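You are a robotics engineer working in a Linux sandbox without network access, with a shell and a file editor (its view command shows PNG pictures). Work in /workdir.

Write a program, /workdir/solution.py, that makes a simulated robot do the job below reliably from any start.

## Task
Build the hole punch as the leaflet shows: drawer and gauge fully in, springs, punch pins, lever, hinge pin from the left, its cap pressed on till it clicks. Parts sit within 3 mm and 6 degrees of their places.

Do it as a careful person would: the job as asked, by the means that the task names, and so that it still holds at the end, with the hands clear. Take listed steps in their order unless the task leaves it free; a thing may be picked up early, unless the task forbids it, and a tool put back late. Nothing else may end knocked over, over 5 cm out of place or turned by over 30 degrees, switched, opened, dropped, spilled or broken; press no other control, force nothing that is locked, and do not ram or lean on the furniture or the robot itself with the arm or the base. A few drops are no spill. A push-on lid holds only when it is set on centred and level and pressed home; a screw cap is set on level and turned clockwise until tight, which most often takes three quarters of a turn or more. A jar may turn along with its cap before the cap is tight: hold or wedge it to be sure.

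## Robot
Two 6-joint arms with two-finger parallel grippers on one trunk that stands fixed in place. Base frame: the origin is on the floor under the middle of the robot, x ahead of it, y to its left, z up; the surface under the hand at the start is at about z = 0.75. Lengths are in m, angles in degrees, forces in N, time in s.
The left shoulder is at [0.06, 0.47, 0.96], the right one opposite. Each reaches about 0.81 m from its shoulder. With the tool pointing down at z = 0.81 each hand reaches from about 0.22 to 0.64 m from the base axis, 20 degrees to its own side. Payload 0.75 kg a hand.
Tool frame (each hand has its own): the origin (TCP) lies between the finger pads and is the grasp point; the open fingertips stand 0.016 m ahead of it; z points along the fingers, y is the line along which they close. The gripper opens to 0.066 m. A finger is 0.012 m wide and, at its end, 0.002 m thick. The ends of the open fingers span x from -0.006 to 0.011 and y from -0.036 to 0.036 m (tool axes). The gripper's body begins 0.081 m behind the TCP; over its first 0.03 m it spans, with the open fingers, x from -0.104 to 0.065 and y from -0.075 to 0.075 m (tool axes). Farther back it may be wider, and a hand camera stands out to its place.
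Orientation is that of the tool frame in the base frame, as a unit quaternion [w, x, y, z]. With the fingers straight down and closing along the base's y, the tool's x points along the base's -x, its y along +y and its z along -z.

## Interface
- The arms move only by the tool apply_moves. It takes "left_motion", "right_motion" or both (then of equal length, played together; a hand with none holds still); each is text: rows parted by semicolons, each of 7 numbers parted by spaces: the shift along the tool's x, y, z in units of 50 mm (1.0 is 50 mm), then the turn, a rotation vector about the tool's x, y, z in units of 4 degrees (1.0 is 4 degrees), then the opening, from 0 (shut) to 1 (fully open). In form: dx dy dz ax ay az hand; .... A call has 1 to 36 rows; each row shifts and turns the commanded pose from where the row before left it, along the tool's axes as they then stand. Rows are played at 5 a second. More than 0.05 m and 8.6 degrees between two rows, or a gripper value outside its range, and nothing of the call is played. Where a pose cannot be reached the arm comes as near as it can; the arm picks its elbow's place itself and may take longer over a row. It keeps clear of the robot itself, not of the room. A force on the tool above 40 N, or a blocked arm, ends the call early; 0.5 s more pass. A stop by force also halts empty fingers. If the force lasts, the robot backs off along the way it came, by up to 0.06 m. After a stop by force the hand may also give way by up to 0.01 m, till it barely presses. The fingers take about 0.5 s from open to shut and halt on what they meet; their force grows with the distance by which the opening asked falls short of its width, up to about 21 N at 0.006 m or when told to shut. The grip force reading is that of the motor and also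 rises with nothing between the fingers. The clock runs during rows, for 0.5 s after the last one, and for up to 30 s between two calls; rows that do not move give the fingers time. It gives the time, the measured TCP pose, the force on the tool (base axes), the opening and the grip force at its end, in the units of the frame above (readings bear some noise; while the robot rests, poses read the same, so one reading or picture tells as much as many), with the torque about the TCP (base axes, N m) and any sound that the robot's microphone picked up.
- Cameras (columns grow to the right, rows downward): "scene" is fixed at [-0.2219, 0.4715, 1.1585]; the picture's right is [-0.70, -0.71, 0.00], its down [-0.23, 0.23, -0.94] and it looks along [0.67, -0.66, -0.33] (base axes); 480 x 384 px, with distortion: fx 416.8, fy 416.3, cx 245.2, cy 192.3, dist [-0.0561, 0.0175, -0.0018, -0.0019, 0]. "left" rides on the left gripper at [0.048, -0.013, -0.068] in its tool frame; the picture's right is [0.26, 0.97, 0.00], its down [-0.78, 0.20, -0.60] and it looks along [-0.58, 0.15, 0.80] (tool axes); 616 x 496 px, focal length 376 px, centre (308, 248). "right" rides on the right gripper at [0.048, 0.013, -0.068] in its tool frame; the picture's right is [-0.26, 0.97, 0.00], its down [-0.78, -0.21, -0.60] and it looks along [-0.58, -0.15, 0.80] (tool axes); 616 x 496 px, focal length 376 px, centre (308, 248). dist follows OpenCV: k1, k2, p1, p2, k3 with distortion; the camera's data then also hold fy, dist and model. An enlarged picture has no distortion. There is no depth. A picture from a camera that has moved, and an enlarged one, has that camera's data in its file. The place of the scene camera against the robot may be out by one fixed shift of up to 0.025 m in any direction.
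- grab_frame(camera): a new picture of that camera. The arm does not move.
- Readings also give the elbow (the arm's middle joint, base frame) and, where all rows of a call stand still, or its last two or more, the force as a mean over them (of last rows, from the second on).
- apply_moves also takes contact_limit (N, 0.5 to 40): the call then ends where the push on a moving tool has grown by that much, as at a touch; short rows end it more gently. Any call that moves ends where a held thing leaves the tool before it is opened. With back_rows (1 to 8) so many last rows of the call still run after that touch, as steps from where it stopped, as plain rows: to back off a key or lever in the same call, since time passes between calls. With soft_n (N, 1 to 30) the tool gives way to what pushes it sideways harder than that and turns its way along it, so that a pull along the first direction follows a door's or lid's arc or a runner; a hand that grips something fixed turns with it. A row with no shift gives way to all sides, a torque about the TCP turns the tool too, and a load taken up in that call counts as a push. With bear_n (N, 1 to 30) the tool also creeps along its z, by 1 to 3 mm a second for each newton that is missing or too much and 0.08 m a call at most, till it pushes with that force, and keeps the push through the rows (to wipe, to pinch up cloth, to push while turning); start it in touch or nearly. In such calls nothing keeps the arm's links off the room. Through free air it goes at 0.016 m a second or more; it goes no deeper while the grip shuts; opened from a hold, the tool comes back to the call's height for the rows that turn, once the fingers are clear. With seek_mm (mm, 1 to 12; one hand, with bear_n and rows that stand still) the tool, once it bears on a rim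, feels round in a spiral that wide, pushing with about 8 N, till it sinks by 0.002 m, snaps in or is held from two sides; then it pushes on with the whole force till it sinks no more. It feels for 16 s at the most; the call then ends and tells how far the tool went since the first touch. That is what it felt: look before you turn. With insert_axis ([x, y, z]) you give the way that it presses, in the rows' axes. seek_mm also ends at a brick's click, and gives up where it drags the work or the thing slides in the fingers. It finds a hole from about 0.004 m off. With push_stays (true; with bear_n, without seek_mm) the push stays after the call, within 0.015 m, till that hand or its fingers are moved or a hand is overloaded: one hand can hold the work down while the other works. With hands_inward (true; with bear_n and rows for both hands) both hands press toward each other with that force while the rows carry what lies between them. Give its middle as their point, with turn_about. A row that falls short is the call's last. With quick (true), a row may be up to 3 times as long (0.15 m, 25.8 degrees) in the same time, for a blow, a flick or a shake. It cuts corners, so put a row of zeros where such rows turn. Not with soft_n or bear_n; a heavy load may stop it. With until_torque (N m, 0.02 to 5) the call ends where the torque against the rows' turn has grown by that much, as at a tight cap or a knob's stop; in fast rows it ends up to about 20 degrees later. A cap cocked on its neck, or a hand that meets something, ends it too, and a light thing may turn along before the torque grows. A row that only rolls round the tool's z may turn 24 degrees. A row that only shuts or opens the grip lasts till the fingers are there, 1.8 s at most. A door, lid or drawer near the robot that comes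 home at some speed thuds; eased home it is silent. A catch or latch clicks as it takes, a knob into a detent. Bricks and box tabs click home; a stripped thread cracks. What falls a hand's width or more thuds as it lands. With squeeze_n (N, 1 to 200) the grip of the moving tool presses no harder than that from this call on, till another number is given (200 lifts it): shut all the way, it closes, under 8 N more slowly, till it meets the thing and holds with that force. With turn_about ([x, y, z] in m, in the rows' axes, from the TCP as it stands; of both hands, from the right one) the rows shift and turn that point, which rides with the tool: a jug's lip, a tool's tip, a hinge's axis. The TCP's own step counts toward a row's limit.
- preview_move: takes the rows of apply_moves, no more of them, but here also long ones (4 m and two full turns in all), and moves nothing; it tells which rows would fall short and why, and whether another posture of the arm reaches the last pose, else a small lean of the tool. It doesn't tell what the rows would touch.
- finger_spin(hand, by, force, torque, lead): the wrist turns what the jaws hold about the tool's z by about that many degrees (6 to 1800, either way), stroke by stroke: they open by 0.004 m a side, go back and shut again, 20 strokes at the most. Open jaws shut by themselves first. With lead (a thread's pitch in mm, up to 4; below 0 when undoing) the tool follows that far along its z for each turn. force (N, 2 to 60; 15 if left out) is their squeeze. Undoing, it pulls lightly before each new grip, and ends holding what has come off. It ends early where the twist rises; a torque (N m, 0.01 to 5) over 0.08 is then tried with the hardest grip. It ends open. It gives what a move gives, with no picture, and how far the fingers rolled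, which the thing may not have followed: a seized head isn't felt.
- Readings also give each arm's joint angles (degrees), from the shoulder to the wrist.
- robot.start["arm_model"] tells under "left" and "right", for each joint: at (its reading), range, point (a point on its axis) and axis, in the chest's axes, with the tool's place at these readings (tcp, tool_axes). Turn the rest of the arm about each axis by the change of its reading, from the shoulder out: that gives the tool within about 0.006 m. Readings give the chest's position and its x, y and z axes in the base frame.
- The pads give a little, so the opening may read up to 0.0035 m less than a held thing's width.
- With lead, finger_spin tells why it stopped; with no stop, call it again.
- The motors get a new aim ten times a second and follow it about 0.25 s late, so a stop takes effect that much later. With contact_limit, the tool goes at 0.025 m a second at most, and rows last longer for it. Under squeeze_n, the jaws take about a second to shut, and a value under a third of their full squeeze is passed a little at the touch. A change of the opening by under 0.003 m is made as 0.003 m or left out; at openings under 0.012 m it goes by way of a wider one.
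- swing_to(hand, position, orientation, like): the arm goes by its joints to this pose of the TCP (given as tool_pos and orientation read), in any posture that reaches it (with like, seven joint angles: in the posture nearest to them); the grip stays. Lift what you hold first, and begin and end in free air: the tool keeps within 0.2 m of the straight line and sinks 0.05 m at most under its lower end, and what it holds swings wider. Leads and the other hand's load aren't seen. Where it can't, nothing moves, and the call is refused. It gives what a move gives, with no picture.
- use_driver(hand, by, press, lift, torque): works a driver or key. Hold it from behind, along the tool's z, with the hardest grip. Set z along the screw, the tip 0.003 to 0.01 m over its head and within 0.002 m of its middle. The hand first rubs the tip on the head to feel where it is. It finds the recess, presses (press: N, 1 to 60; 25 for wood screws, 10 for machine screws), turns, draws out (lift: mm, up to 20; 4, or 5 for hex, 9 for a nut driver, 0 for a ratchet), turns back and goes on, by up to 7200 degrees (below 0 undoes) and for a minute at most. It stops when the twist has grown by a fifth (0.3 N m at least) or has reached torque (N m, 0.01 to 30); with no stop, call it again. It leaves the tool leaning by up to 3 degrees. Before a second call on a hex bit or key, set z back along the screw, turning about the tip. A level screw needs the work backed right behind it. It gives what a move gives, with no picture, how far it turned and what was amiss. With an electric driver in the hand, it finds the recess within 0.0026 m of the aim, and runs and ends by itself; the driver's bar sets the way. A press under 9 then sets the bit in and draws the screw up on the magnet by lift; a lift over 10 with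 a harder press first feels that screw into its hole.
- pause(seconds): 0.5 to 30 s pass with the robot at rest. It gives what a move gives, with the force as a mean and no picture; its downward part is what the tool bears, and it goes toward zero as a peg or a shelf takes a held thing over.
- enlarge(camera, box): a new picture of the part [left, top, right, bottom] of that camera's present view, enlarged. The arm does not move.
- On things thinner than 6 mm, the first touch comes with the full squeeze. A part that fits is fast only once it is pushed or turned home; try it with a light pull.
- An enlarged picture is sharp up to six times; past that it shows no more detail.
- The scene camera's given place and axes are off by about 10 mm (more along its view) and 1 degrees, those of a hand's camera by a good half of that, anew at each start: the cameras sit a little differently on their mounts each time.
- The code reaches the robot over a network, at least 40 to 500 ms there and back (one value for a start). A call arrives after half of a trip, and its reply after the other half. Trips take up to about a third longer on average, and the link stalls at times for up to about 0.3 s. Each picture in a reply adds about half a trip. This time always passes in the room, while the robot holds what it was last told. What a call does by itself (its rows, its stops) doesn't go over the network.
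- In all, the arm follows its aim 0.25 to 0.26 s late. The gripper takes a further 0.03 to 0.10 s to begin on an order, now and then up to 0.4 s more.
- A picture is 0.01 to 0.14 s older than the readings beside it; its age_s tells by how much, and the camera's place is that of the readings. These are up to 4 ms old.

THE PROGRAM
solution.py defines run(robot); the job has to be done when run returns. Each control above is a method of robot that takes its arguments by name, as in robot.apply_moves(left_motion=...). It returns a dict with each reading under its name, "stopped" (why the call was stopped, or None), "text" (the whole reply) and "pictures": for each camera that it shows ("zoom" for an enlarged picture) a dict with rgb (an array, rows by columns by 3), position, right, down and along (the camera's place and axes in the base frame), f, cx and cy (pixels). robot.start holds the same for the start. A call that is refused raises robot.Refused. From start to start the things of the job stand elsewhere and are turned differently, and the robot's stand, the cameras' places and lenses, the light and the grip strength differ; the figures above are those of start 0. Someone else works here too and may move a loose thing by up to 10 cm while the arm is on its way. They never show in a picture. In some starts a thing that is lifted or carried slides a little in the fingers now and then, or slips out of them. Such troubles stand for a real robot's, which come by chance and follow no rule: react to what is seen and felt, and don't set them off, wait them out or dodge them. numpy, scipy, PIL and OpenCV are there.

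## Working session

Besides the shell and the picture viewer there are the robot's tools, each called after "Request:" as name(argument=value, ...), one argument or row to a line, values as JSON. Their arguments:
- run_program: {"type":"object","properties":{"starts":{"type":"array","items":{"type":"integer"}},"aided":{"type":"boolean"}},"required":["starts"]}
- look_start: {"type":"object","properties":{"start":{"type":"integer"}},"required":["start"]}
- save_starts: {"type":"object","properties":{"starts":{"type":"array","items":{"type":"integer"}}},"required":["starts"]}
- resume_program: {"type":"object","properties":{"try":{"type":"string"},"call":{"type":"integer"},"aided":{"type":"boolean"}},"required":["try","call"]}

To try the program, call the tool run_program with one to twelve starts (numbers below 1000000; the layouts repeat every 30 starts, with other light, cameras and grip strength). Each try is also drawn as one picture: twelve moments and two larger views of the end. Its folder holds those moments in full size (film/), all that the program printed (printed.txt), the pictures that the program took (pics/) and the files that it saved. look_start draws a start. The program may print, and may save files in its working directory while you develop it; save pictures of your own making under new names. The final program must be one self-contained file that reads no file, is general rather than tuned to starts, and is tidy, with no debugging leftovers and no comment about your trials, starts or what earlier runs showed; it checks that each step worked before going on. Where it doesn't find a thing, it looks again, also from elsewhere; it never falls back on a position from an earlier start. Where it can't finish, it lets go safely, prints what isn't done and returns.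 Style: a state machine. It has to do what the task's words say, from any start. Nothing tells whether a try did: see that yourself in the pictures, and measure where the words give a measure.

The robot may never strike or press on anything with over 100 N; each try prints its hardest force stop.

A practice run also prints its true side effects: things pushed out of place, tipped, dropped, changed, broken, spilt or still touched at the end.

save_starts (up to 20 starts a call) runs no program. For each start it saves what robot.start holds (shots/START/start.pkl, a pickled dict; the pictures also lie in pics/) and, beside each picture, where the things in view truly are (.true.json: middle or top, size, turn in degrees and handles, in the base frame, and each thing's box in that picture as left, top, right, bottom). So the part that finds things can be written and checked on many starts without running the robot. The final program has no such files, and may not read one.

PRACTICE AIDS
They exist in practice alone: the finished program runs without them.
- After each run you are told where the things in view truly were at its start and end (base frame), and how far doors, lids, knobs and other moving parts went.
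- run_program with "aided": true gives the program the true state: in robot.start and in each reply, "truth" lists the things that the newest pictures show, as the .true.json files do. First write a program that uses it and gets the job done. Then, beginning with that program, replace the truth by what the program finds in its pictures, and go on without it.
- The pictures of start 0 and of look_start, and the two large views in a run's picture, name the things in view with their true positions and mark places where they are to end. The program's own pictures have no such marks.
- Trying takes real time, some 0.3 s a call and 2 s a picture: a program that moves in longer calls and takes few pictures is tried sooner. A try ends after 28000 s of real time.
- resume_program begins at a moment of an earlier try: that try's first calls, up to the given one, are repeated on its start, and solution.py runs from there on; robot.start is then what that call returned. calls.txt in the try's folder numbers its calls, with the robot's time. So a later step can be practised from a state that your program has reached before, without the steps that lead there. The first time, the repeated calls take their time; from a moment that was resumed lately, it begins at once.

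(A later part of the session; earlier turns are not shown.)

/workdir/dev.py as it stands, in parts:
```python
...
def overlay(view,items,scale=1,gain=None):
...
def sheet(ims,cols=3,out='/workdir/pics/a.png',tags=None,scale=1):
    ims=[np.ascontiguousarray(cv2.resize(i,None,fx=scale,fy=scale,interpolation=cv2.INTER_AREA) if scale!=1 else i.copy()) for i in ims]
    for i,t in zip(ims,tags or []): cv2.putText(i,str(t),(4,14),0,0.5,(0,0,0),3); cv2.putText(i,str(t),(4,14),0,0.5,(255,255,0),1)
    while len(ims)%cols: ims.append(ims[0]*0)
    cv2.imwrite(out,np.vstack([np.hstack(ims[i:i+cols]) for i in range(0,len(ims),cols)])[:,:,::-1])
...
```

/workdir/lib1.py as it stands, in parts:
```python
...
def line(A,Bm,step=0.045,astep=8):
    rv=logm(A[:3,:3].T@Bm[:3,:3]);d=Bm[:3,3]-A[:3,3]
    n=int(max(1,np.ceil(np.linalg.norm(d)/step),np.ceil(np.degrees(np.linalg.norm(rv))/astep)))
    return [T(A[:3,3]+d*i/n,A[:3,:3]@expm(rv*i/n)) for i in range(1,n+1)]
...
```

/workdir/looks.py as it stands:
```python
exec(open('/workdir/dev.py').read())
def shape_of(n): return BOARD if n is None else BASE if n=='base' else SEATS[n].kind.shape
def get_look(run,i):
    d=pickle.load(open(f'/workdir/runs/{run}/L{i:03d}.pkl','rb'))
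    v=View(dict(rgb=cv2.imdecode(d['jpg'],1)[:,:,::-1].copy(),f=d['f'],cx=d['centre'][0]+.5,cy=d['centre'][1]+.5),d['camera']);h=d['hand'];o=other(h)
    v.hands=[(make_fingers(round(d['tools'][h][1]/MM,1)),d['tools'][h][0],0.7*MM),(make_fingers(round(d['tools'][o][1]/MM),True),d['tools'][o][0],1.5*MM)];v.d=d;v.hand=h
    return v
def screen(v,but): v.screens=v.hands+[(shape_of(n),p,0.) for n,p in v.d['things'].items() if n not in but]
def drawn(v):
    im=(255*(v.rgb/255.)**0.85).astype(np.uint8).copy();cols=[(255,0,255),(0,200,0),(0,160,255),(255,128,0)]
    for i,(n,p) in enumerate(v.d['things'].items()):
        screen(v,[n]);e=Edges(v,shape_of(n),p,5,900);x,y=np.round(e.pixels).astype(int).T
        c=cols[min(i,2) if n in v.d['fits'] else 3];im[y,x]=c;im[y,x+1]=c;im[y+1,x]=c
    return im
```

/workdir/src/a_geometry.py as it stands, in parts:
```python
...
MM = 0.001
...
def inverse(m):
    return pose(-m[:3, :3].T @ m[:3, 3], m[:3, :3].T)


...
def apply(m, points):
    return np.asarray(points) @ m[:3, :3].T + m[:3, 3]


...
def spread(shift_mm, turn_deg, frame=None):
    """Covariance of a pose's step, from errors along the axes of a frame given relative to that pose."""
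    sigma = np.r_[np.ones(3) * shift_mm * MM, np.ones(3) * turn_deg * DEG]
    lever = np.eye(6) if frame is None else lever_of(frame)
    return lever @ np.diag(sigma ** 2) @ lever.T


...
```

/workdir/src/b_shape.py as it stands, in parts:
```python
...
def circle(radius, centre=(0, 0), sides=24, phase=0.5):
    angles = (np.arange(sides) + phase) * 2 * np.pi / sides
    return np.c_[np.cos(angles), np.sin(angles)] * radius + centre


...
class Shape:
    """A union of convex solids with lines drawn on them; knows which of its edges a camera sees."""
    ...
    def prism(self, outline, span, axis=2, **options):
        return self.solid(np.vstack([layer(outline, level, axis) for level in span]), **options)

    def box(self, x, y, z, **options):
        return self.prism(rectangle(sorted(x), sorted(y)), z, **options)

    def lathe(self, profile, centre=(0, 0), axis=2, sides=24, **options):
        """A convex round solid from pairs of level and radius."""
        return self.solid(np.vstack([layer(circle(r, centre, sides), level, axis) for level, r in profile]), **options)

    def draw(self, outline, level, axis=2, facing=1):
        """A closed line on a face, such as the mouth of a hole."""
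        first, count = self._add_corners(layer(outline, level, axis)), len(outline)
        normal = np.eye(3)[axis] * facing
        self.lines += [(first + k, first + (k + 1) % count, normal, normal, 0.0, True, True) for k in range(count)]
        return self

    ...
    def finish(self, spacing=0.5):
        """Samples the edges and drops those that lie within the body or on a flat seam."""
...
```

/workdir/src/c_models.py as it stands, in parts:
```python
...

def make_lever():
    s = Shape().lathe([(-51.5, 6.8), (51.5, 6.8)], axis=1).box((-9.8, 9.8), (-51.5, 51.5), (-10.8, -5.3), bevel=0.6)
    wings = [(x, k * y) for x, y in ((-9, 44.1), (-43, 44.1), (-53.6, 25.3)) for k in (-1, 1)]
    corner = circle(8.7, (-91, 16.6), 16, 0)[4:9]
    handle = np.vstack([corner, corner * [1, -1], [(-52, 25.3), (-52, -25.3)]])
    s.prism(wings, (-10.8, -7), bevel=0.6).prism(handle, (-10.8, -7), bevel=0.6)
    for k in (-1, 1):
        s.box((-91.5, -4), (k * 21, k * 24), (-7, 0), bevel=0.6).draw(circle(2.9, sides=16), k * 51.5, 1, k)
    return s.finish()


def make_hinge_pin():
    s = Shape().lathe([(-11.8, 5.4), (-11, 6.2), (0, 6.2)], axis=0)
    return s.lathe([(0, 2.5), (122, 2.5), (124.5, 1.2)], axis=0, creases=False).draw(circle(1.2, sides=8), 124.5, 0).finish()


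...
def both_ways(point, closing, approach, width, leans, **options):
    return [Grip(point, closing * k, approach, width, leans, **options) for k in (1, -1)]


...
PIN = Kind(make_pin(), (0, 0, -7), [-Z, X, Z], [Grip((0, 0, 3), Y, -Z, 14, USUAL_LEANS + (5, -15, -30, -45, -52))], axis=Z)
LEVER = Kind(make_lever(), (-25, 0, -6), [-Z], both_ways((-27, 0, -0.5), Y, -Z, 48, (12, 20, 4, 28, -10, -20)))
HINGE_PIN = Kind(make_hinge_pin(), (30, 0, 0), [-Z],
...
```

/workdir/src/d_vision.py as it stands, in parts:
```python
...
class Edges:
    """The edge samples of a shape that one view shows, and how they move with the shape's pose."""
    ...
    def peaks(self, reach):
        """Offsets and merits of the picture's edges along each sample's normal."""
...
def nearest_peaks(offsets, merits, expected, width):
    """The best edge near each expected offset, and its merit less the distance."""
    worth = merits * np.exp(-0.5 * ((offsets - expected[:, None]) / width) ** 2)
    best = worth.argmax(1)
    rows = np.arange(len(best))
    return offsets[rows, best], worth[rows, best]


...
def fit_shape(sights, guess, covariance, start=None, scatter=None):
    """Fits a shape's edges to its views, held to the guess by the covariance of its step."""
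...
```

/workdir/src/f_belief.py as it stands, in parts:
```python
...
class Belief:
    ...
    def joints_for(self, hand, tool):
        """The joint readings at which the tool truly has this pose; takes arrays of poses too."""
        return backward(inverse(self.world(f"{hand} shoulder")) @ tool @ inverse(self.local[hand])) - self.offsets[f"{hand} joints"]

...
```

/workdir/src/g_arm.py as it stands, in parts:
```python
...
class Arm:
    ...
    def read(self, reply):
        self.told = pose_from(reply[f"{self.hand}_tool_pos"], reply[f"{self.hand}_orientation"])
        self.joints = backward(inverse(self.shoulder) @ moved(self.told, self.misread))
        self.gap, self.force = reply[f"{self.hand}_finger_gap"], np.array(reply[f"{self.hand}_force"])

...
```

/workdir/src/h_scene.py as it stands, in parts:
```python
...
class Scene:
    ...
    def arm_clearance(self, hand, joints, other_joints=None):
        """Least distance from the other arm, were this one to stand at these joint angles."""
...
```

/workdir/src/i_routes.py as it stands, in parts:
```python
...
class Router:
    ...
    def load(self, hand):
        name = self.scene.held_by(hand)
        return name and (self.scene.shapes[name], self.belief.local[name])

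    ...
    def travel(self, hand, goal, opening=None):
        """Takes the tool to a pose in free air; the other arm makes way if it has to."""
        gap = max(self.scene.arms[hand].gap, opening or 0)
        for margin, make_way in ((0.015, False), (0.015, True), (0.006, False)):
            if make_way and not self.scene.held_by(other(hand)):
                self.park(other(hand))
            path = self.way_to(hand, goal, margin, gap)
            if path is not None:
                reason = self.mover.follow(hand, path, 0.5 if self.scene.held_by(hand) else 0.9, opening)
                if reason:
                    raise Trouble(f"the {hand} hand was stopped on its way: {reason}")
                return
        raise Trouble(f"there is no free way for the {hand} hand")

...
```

View /workdir/pics/a.png

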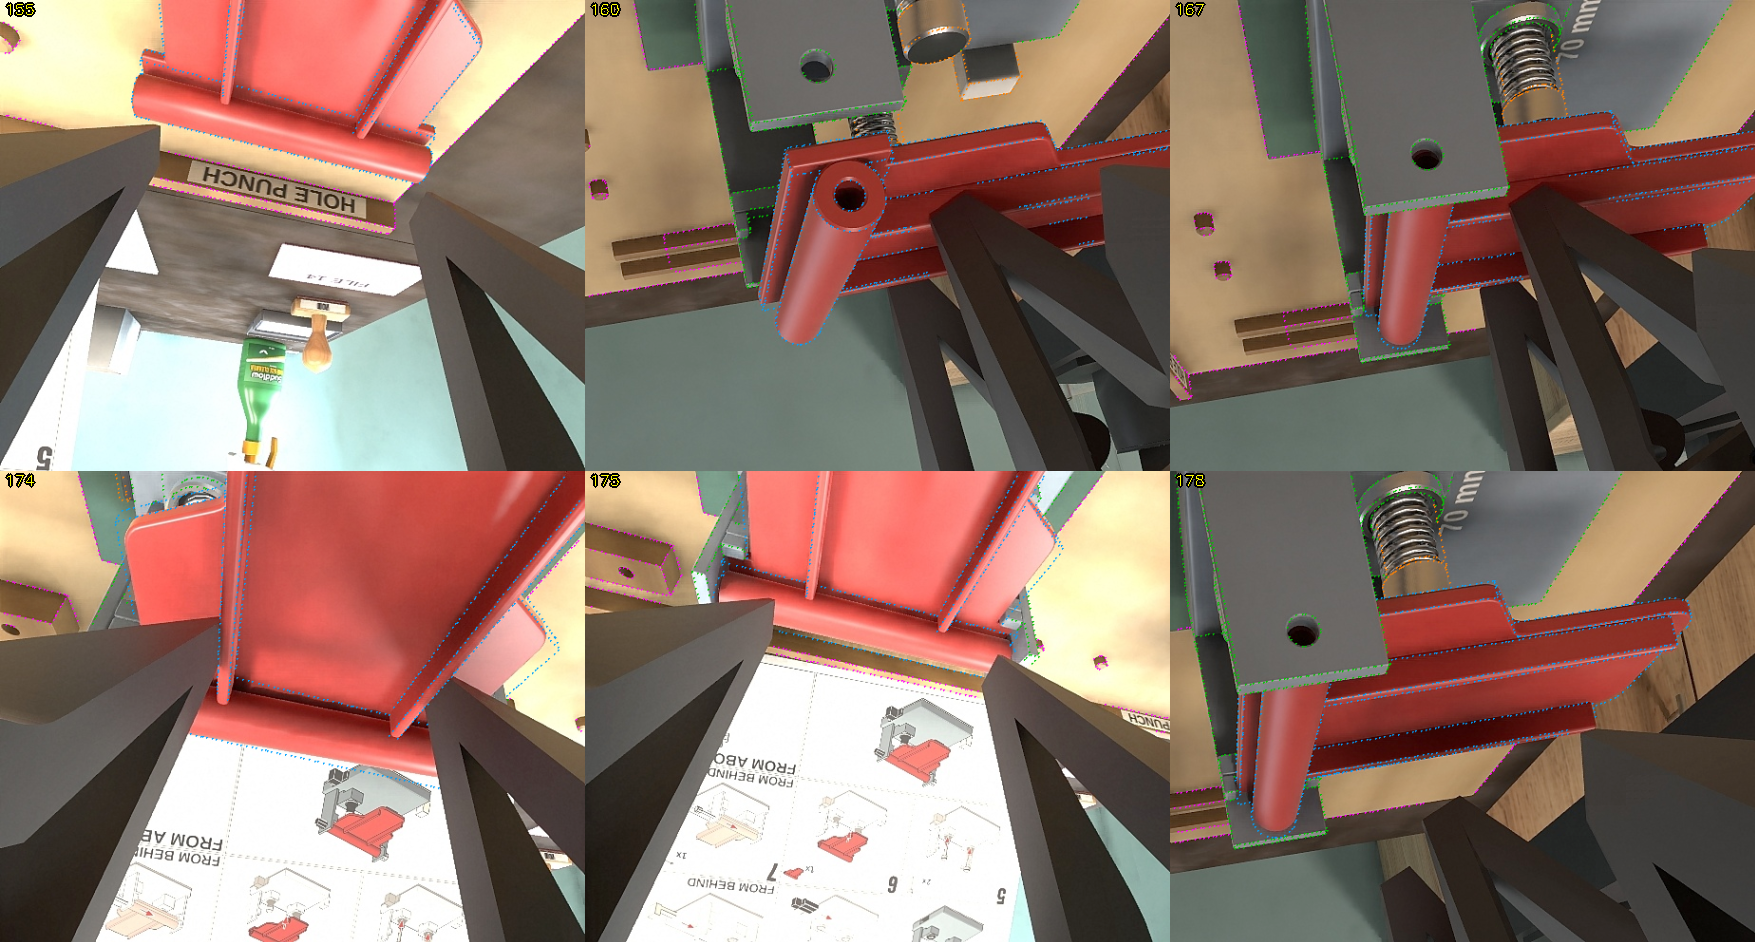

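```bash
cd /workdir; wc -l pm.py pm2.py f*.py ba0.py; cat pm2.py | head -70; ls runs/02[5-9]*/L*.pkl | cut -d/ -f2 | uniq -c
```

```text
   94 pm.py
  102 pm2.py
   11 f1.py
   15 f10.py
   20 f2.py
   48 f3.py
   16 f4.py
   50 f5.py
   19 f6.py
   20 f7.py
   11 f8.py
   28 f9.py
   35 ba0.py
  469 total
from pm import *
def m_base(p):
    s=Shape()
    s.box((-p['fx'],p['fx']),(-p['fy'],p['fy']),(1,p['fz']),bevel=0.3)
    s.box((-58,58),(-62,62),(p['fz'],p['top']),bevel=p.get('pb',1.5))
    for k in(-1,1):
        s.box((p['g0'],p['g1']),(k*p['gy0'],k*p['gy1']),(p['gb'],p['gt']),bevel=0.8)
        s.box((p['gs'],p['g1']),(k*p['gy0'],k*p['gy1']),(p['top'],p['gb']+1),bevel=0.8)
        s.lathe([(p['gt'],p['ro']),(p['rt'],p['ro'])],(p['gx'],k*p['gy']))
        s.box((p['c0'],p['c1']),(k*p['cy0'],k*p['cy1']),(p['top'],p['ct']),bevel=0.8)
        s.box((p['k0'],p['k1']),(k*p['ky'],k*p['cy0']),(p['kb'],p['kt']),bevel=0.8)
        s.box((p['k0'],p['s0']),(k*p['ky'],k*p['cy0']),(p['kt'],p['st']),bevel=0.8)
        s.box((p['s1'],p['k1']),(k*p['ky'],k*p['cy0']),(p['kt'],p['st']),bevel=0.8)
        s.draw(circle(p['hr'],(p['hx'],p['hz']),16),k*p['cy1'],1,k)
        s.draw(circle(p['hr'],(p['hx'],p['hz']),16),k*p['cy0'],1,-k)
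        s.draw(circle(7.0,(p['gx'],k*p['gy'])),p['rt']+0.01)
    s.draw(rectangle((p['d0'],p['d1']),(p['dz0'],p['dz1'])),-62,1,-1)
    s.draw(rectangle((p['u0'],p['u1']),(p['uz0'],p['uz1'])),62,1,1)
    return s
def m_board(p):
    s=Shape()
    s.box((-120,160),(-345,345),(-12,0),bevel=0.6)
    s.box((p['rail'],160),(-345,345),(0,p['railh']),bevel=0.6)
    s.box((-p['mx'],p['mx']),(-p['my'],p['my']),(0,p['mh']))
    s.box((p['ra0'],p['ra1']),(p['ray0'],p['ray1']),(0,p['rat']),bevel=0.6)
    for y in(-125,-175): s.draw(circle(p['rar'],(112,y),12),p['rat'])
    s.box((115-p['cpx'],115+p['cpx']),(p['cpy0'],p['cpy1']),(0,p['cpt']),bevel=0.6)
    for y in(p['hy0'],p['hy1']):
        s.box((60-p['hwx'],60+p['hwx']),(y-p['hwy'],y+p['hwy']),(0,p['ht']),bevel=0.5)
        for k in(-1,1): s.box((60+k*p['hi'],60+k*p['ho']),(y-p['hwy'],y+p['hwy']),(p['ht'],p['htt']),bevel=0.5)
    for y in(125,175): s.lathe([(0,p['pr']),(p['ph'],p['pr'])],(105,y),sides=16)
    s.box((p['b0'],p['b1']),(275-p['bw'],275+p['bw']),(0,8),bevel=0.6)
    return s
def m_drawer(p):
    s=Shape()
    s.box((0,p['dL']),(-p['dw'],p['dw']),(0,p['dh']),bevel=0.8)
    s.draw(rectangle((p['di0'],p['di1']),(-p['diw'],p['diw'])),p['dh'])
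    s.box((-p['dft'],0),(-p['dfw'],p['dfw']),(0,p['dfh']),bevel=0.8)
    s.box((-p['dk'],-p['dft']),(-p['dkw'],p['dkw']),(p['dkb'],p['dkt']),bevel=1.5)
    return s
def m_gauge(p):
    s=Shape()
    s.box((0,p['uL']),(-p['uw'],p['uw']),(0,p['uh']),bevel=0.6)
    s.box((-p['uk'],0),(-p['ukw'],p['ukw']),(0,p['ukt']),bevel=1.5)
    return s
def m_lever(p):
    s=Shape()
    s.lathe([(-p['lb'],p['lr']),(p['lb'],p['lr'])],axis=1)
    z=(-p['lz0'],-p['lz1'])
    s.box((-p['lf'],p['lf2']),(-p['lb'],p['lb']),(-p['lz0'],-p['lfz']),bevel=0.6)
    w,w2=p['lw'],p['lw2']
    s.prism([(-p['lf']+1,w),(-p['lf']+1,-w),(-p['lx1'],w),(-p['lx1'],-w),(-p['lx2'],w2),(-p['lx2'],-w2)],z,bevel=0.6)
    c=[(-p['lL']+p['lc']+x,k*(w2-p['lc']+y)) for x,y in [(p['lc']*np.cos(a),p['lc']*np.sin(a)) for a in np.radians([90,112.5,135,157.5,180])] for k in(-1,1)]
    s.prism(c+[(-p['lx2']+1,w2),(-p['lx2']+1,-w2)],z,bevel=0.6)
    for k in(-1,1):
        s.box((-p['lrx'],-4),(k*p['lr0'],k*p['lr1']),(-p['lz1'],p['lrt']),bevel=0.6)
        s.draw(circle(p['lh'],sides=16),k*p['lb'],1,k)
    return s
def m_hinge(p):
    s=Shape()
    s.lathe([(0,6.2),(-p['nk']+0.8,6.2),(-p['nk'],5.4)],axis=0)
    s.lathe([(0,p['nr']),(p['nL']-p['nt'],p['nr']),(p['nL'],p['nr2'])],axis=0,creases=False)
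    s.draw(circle(p['nr2'],sides=8),p['nL'],0)
    return s
def m_cap(p):
    s=Shape()
    s.prism(octagon(p['cw']),(-p['cl'],0),0)
    s.draw(octagon(p['cb']),0,0)
    return s
def m_pin(p):
     55 027_start0
     84 028_start0
     31 029_start0
```

```bash
cd /workdir; python3 - <<'E'
exec(open('/workdir/looks.py').read())
ims=[]
for r,i in (('029_start0',160),('029_start0',174),('029_start0',178),('029_start0',155)):
    v=get_look(r,i);ims.append(v.rgb)
sheet(ims,2,scale=1.5)
E
```

```text
(no output)
```

View /workdir/pics/a.png

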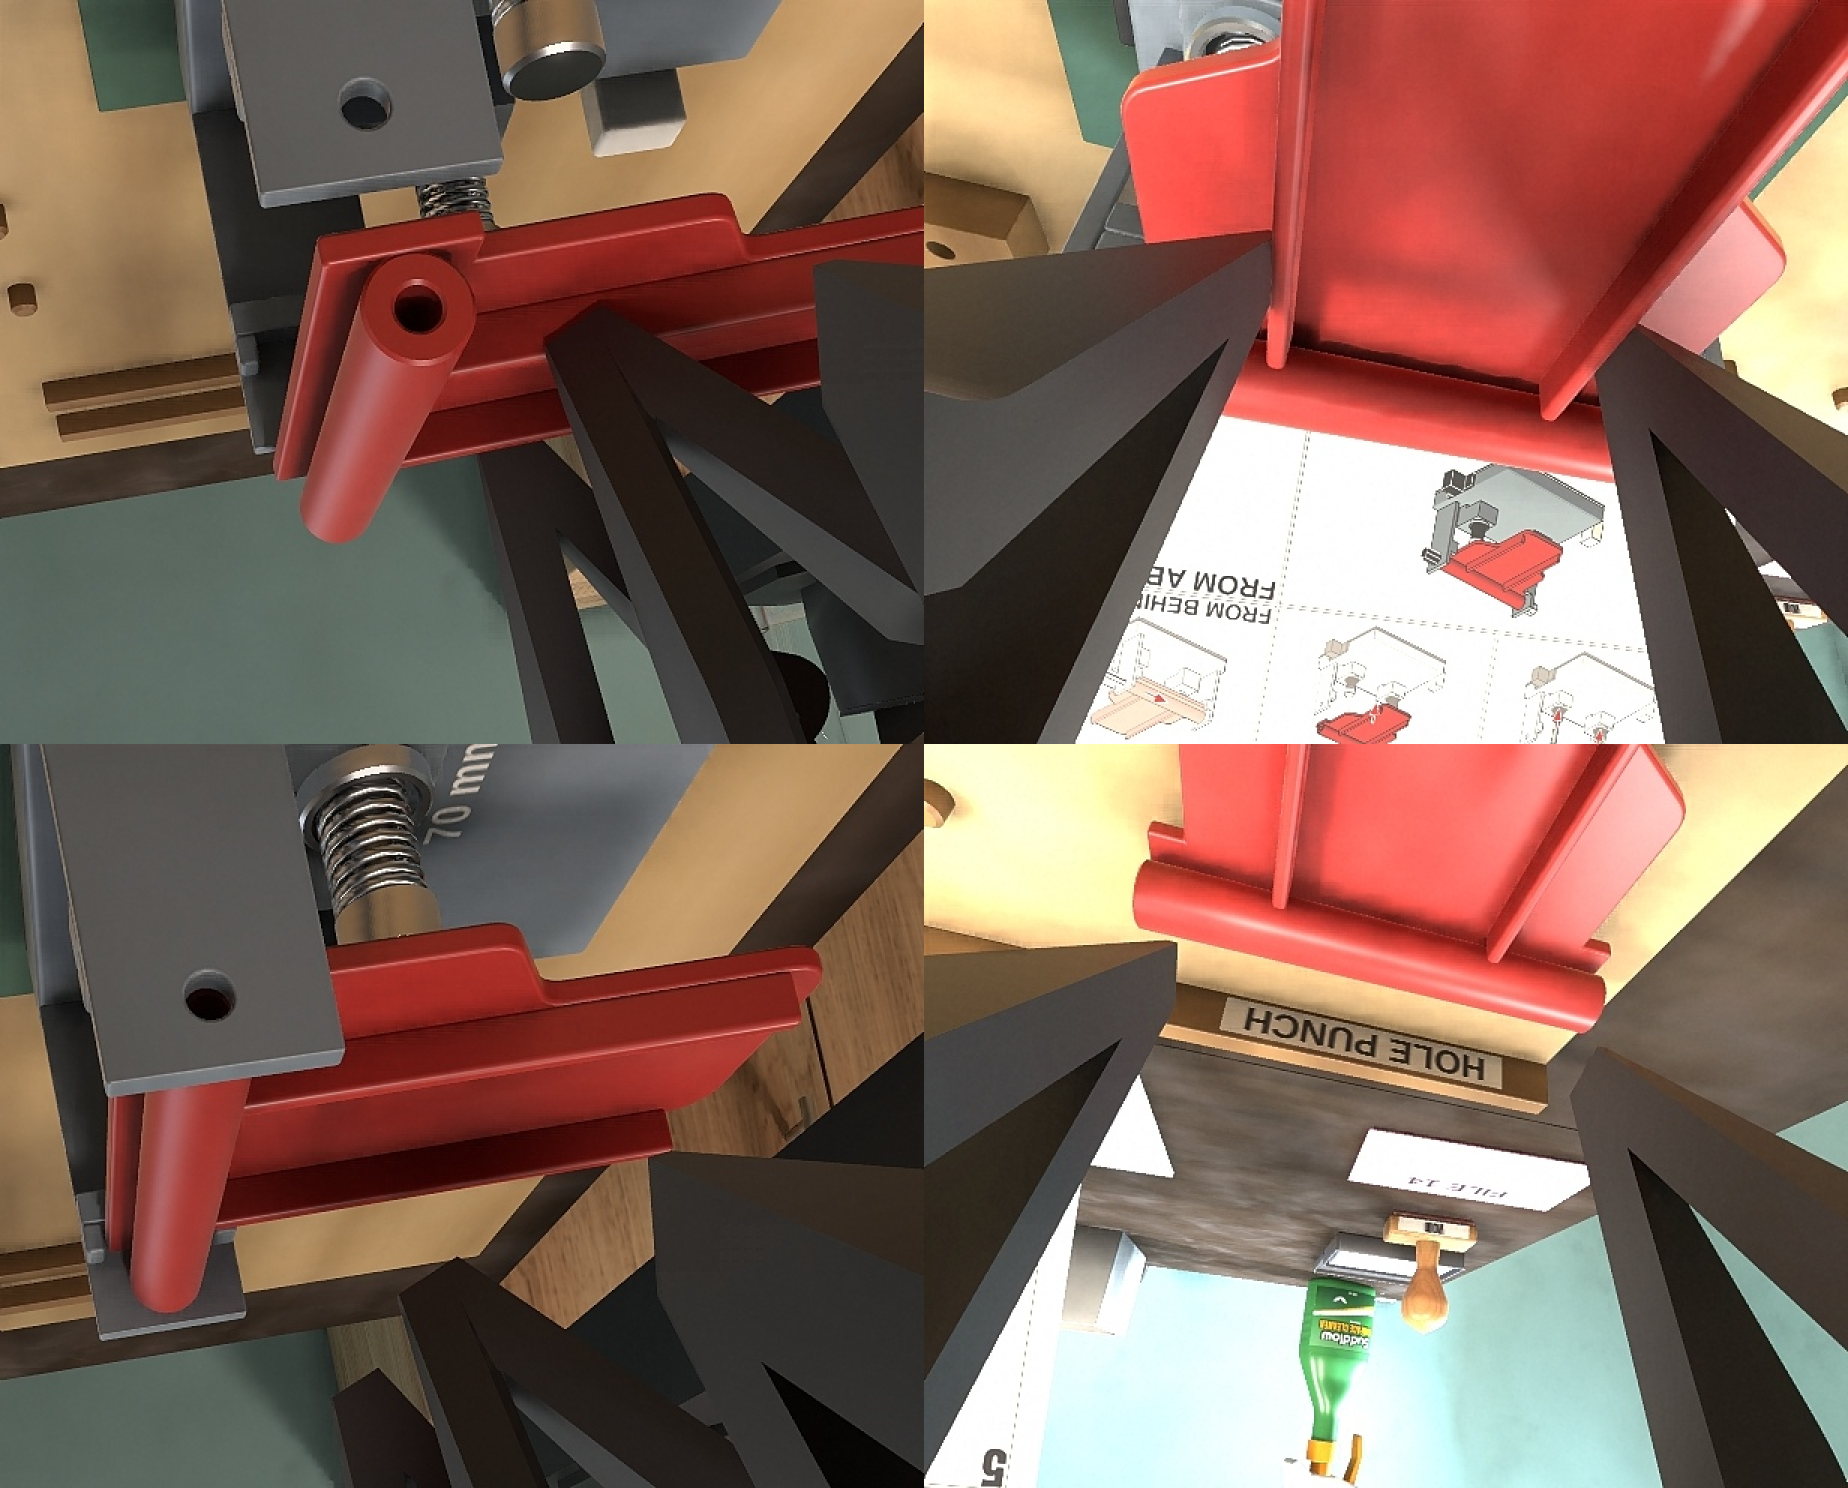

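```bash
cd /workdir; cat > refit.py <<'E'
exec(open('/workdir/looks.py').read())
def views_of(name,runs,minc=60,every=1):
    out=[]
    for r in runs:
        for f in sorted(glob.glob(f'/workdir/runs/{r}/L*.pkl'))[::every]:
            i=int(f[-7:-4]);d=pickle.load(open(f,'rb'))
            if name in d['fits']:
                v=get_look(r,i);screen(v,[name]);v.place=d['things'][name];v.tag=f'{r[:3]}/{i}'
                if Edges(v,shape_of(name),v.place).count>minc: out.append(v)
    return out
def refit(make,p,views,sig,rounds=6,first=spread(1.5,1.5),hold=spread(3,3),minsup=0.5):
    keys=[k for k in p if sig.get(k,1.5)>0];p0=dict(p);p=dict(p)
    for it in range(rounds):
        s=make(p).finish();D=np.array([(make({**p,k:p[k]+0.01}).corners-s.corners)/0.01 for k in keys])
        H=np.diag([1/sig.get(k,1.5)**2 for k in keys]);g=H@np.array([p0[k]-p[k] for k in keys]);sup=[]
        for v in views:
            if not hasattr(v,'p0'): v.p0=v.place
            f=fit_shape([(v,s)],v.p0,hold,v.place,first if it<2 else spread(0.3,0.3));v.place=f.pose;v.sup=f.support;sup.append(f.support)
            if f.support<minsup: continue
            e=Edges(v,s,f.pose,3,1500);off,mer=e.peaks(14);px=v.f/np.linalg.norm(apply(inverse(v.camera)@f.pose,s.middle))*MM
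            wd=max(1.0,px*[0.8,0.6,0.4,0.3,0.25,0.2][min(it,5)]);aim,w=nearest_peaks(off,mer,np.zeros(e.count),wd)
            i,j=s.ends[s.line[e.index]].T;sh=s.share[e.index][None,:,None];Jp=np.einsum('knc,nc->nk',D[:,i]*(1-sh)+D[:,j]*sh,e.gradient)
            A=np.c_[Jp,e.jacobian];W=w/(3*wd**2)*min(1,500/e.count);N=(A*W[:,None]).T@A;b=(A*W[:,None]).T@aim;n=len(keys)
            N[n:,n:]+=np.linalg.inv(hold);K=N[:n,n:]@np.linalg.inv(N[n:,n:]);H=H+N[:n,:n]-K@N[n:,:n];g=g+b[:n]-K@b[n:]
        st=np.linalg.solve(H,g)*1.4
        for k,d in zip(keys,st): p[k]+=d
        print(it,'support %.3f'%np.mean(sup),'used',int((np.array(sup)>minsup).sum()),'/',len(sup),'step %.2f'%np.abs(st).max())
    sd=np.sqrt(np.diag(np.linalg.inv(H)));print(', '.join(f'{k}={p[k]:.2f}({d:.2f})' for k,d in zip(keys,sd)));return p,make(p).finish()
def showfit(views,s,idx,cols=2,scale=1.5):
    sheet([overlay(views[i],[(s,views[i].place)],2) for i in idx],cols,tags=[views[i].tag+' %.2f'%views[i].sup for i in idx],scale=scale/2)
def arc(r,c,a0,a1,n=4): a=np.radians(np.linspace(a0,a1,n+1));return np.c_[np.cos(a),np.sin(a)]*r+c
E
cat > r1.py <<'E'
exec(open('/workdir/refit.py').read())
def make(p):
    z=(p['z0'],p['z1']);b=0.8
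    s=Shape().lathe([(-51.5,p['r']),(51.5,p['r'])],axis=1,bevel=0.5).box((-p['f'],p['f2']),(-p['sb'],p['sb']),(p['z0'],p['zs']),bevel=b)
    wing=np.vstack([[(-9,p['w'])],arc(p['wr'],(p['wx'],p['w']-p['wr']),90,155,3),[(p['ix'],p['h']+0.3)]])
    handle=np.vstack([[(-50,p['h'])],arc(p['hr'],(p['L']+p['hr'],p['h']-p['hr']),90,180,4)])
    for o in(wing,handle): s.prism(np.vstack([o,o*[1,-1]]),z,bevel=b)
    for k in(-1,1): s.box((p['x0'],p['x1']),(k*p['y0'],k*p['y1']),(p['z1'],p['zt']),bevel=b).draw(circle(p['hole'],sides=16),k*51.5,1,k)
    return s
p=dict(r=7,f=10,f2=10,sb=51.5,z0=-11,z1=-7,zs=-7,w=44,wr=3,wx=-42,ix=-53.6,h=25.3,hr=8.7,L=-100,x0=-91.5,x1=-4,y0=21,y1=24,zt=1.5,hole=3)
V=views_of('lever',['028_start0','029_start0']);print(len(V))
p,s=refit(make,p,V,{},8);print([(v.tag,round(v.sup,2)) for v in V]);pickle.dump(p,open('lever.pkl','wb'))
T=[v.tag for v in V];showfit(V,s,[T.index(t) for t in('029/160','029/174','029/178','029/155')])
E
time python3 r1.py | sed 's/np.float64//g'
```

```text
76
0 support 0.609 used 57 / 76 step 2.72
1 support 0.694 used 64 / 76 step 0.94
2 support 0.719 used 63 / 76 step 0.72
3 support 0.724 used 63 / 76 step 0.55
4 support 0.728 used 64 / 76 step 0.63
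5 support 0.760 used 64 / 76 step 0.29
6 support 0.760 used 64 / 76 step 0.10
7 support 0.763 used 64 / 76 step 0.08
r=6.94(0.01), f=10.06(0.05), f2=9.64(0.02), sb=51.55(0.07), z0=-10.81(0.03), z1=-6.86(0.03), zs=-6.81(0.04), w=44.23(0.04), wr=5.45(0.20), wx=-40.52(0.12), ix=-53.76(0.08), h=25.06(0.09), hr=8.10(0.32), L=-99.99(0.15), x0=-91.92(0.13), x1=-5.52(0.16), y0=22.21(0.02), y1=25.12(0.02), zt=0.66(0.03), hole=2.87(0.04)
[('028/154', (0.88)), ('028/155', (0.86)), ('028/156', (0.89)), ('028/157', (0.88)), ('028/159', (0.78)), ('028/160', (0.83)), ('028/161', (0.81)), ('028/162', (0.83)), ('028/163', (0.83)), ('028/164', (0.85)), ('028/165', (0.83)), ('028/166', (0.87)), ('028/167', (0.65)), ('028/168', (0.45)), ('028/169', (0.67)), ('028/170', (0.45)), ('028/171', (0.75)), ('028/172', (0.45)), ('028/173', (0.75)), ('028/174', (0.44)), ('028/175', (0.76)), ('028/176', (0.34)), ('028/177', (0.76)), ('028/178', (0.42)), ('028/179', (0.4)), ('028/180', (0.38)), ('028/181', (0.75)), ('028/182', (0.36)), ('028/183', (0.65)), ('028/184', (0.35)), ('028/185', (0.62)), ('028/186', (0.36)), ('028/187', (0.77)), ('028/188', (0.37)), ('028/189', (0.87)), ('028/190', (0.85)), ('028/191', (0.83)), ('028/192', (0.8)), ('028/193', (0.83)), ('028/194', (0.86)), ('028/195', (0.85)), ('028/196', (0.9)), ('028/197', (0.84)), ('028/198', (0.9)), ('028/199', (0.85)), ('028/200', (0.91)), ('028/201', (0.86)), ('028/202', (0.92)), ('028/203', (0.93)), ('028/204', (0.93)), ('028/205', (0.74)), ('028/206', (0.88)), ('029/154', (0.88)), ('029/155', (0.89)), ('029/156', (0.9)), ('029/157', (0.87)), ('029/159', (0.85)), ('029/160', (0.83)), ('029/161', (0.88)), ('029/162', (0.87)), ('029/163', (0.83)), ('029/164', (0.84)), ('029/165', (0.85)), ('029/166', (0.83)), ('029/167', (0.84)), ('029/168',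 (0.83)), ('029/169', (0.84)), ('029/170', (0.82)), ('029/171', (0.83)), ('029/172', (0.83)), ('029/173', (0.84)), ('029/174', (0.84)), ('029/175', (0.87)), ('029/176', (0.88)), ('029/177', (0.83)), ('029/178', (0.84))]
real	0m34.385s
user	0m43.826s
sys	0m0.727s
```

View /workdir/pics/a.png

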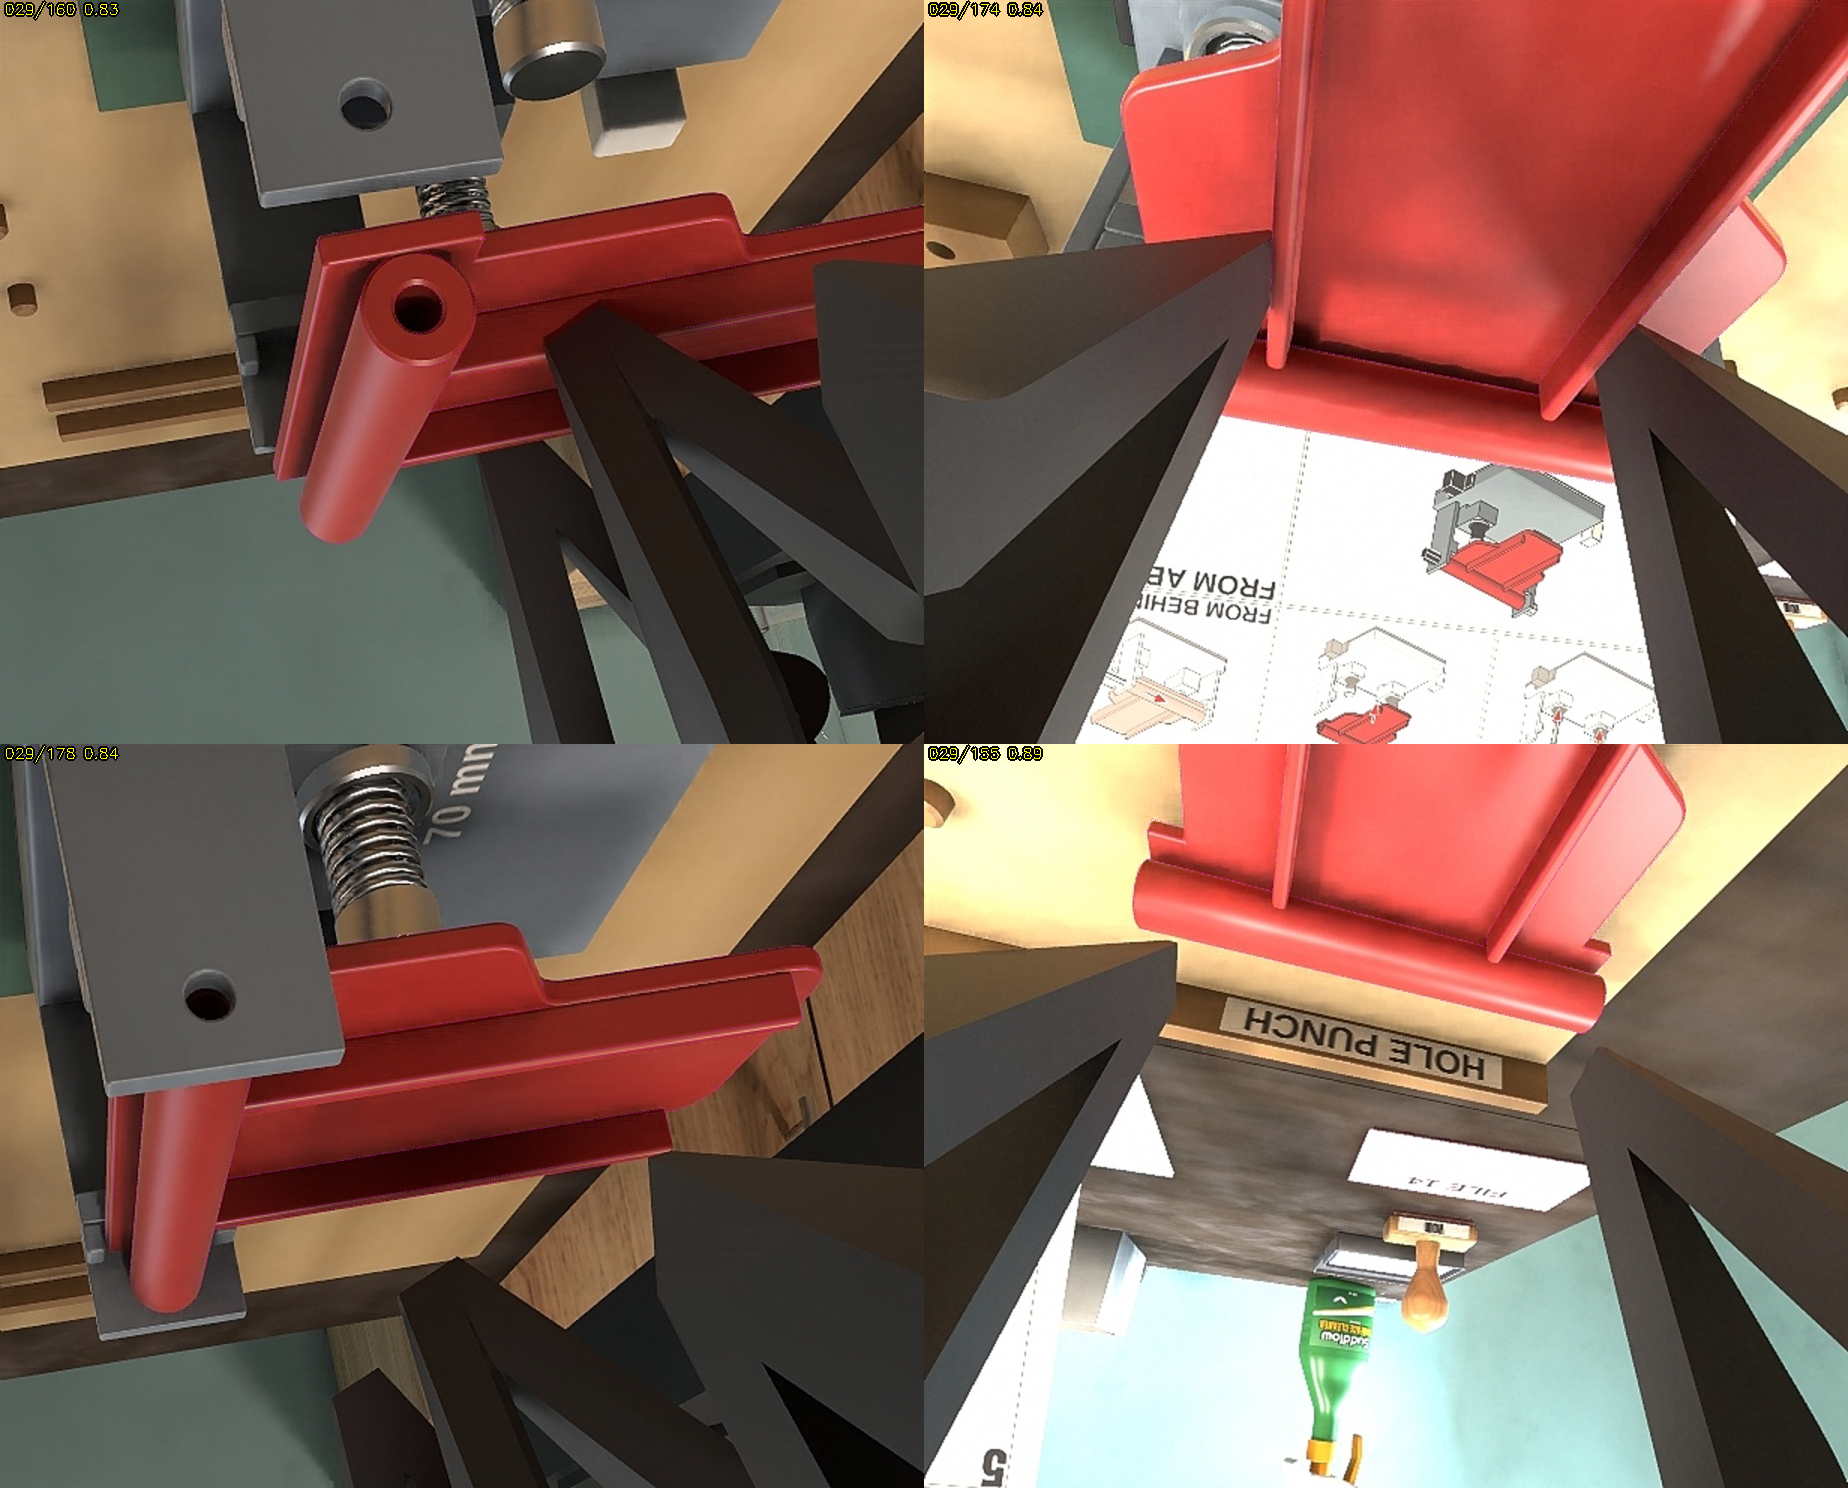

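```bash
cd /workdir; python3 - <<'E'
import re
s=open('src/c_models.py').read()
a=s.index('def make_lever');b=s.index('def make_hinge_pin')
s=s[:a]+'''def make_lever():
    s = Shape().lathe([(-51.5, 6.95), (51.5, 6.95)], axis=1, bevel=0.5).box((-10, 9.7), (-51.5, 51.5), (-10.85, -6.85), bevel=0.8)
    wing = np.vstack([[(-9, 44.2)], circle(5.45, (-40.5, 38.75), 16, 0)[4:8], [(-53.8, 25.4)]])
    handle = np.vstack([[(-50, 25.1)], circle(8.1, (-91.9, 17), 16, 0)[4:9]])
    for outline in (wing, handle):
        s.prism(np.vstack([outline, outline * [1, -1]]), (-10.85, -6.85), bevel=0.8)
    for k in (-1, 1):
        s.box((-91.9, -5.5), (k * 22.2, k * 25.1), (-6.85, 0.7), bevel=0.8).draw(circle(2.9, sides=16), k * 51.5, 1, k)
    return s.finish()


'''+s[b:]
s=s.replace("both_ways((-27, 0, -0.5), Y, -Z, 48,","both_ways((-24, 0, -0.5), Y, -Z, 50.2,")
open('src/c_models.py','w').write(s)
s=open('src/i_routes.py').read()
s=s.replace('''        for margin, make_way in ((0.015, False), (0.015, True), (0.006, False)):
''','''        crowded = self.scene.arm_clearance(hand, self.belief.joints_for(hand, goal)) < 0.035
        for margin, make_way in ((0.015, crowded), (0.015, True), (0.006, False)):
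''')
open('src/i_routes.py','w').write(s)
E
cat > r2.py <<'E'
exec(open('/workdir/refit.py').read())
def make(p):
    s = Shape().box((-120, 160), (-345, 345), (-12, 0), bevel=0.6)
    s.box((p['rx'], 160), (-345, 345), (0, p['rh']), bevel=0.6)
    s.box((-75, 75), (-85, 85), (0, p['mh']))
    s.box((p['a0'], p['a1']), (p['ay0'], p['ay1']), (0, p['at']), bevel=0.6)
    s.box((p['c0'], p['c1']), (p['cy0'], p['cy1']), (0, p['ct']), bevel=0.6)
    for k in(-1,1): s.box((p['b0'], p['b1']), (275+k*p['bi'],275+k*p['bo']), (0, 8), bevel=0.6)
    for y in (125, 175):
        s.draw(circle(p['ar'], (112, -y), 12), p['at'])
        s.lathe([(0, p['pr']), (p['ph'], p['pr'])], (105, y), sides=16)
    for y in (p['h0'], p['h1']):
        s.box((60-p['hx'], 60+p['hx']), (y - p['hy'], y + p['hy']), (0, p['ht']), bevel=0.5)
        for k in (-1,1): s.box((60+k*p['hi'],60+k*p['ho']), (y - p['hy'], y + p['hy']), (p['ht'], p['htt']), bevel=0.5)
    return s
p=dict(rx=152,rh=15.5,mh=.6,a0=101,a1=123,ay0=-195,ay1=-105,at=17.7,c0=108,c1=122,cy0=-290,cy1=-266,ct=6,b0=10,b1=83,bi=14,bo=21.5,ar=3.6,pr=3.5,ph=6,h0=-303,h1=-223,hx=10,hy=4,ht=9.8,hi=3,ho=6,htt=12.8)
V=[v for v in views_of(None,['027_start0','028_start0','029_start0'],100)];print(len(V))
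f=Shape.finish;Shape.finish=lambda s,sp=1.0:f(s,sp)
p,s=refit(make,p,V,dict(b0=6,b1=6,bi=3,bo=3),6,spread(.5,.3),spread(1,.5))
T=[v.tag for v in V];sheet([overlay(V[i],[(s,V[i].place)],1) for i in [T.index(t) for t in('029/160','029/183','029/179','029/181')]],2)
E
python3 r2.py; cp pics/a.png pics/b.png
cat > r3.py <<'E'
exec(open('/workdir/refit.py').read())
V=views_of('hinge pin',['028_start0','029_start0'])
sheet([v.rgb for v in V if v.tag in('029/180','029/181','029/182','029/184')],2)
E
python3 r3.py
```

```text
139
0 support 0.935 used 139 / 139 step 0.71
1 support 0.940 used 139 / 139 step 0.35
2 support 0.940 used 139 / 139 step 0.45
3 support 0.942 used 139 / 139 step 0.14
4 support 0.943 used 139 / 139 step 0.08
5 support 0.942 used 139 / 139 step 0.05
rx=152.03(0.01), rh=15.32(0.02), mh=1.01(0.05), a0=100.98(0.04), a1=123.08(0.04), ay0=-195.19(0.16), ay1=-104.97(0.05), at=17.64(0.05), c0=107.92(0.11), c1=121.81(0.20), cy0=-290.29(0.41), cy1=-266.29(0.31), ct=5.52(0.20), b0=8.77(0.29), b1=83.11(0.23), bi=13.97(0.07), bo=22.07(0.06), ar=3.60(0.04), pr=3.61(0.04), ph=5.95(0.07), h0=-303.48(0.13), h1=-223.21(0.15), hx=10.02(0.03), hy=3.99(0.04), ht=9.72(0.08), hi=3.28(0.03), ho=6.06(0.04), htt=12.68(0.08)
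```

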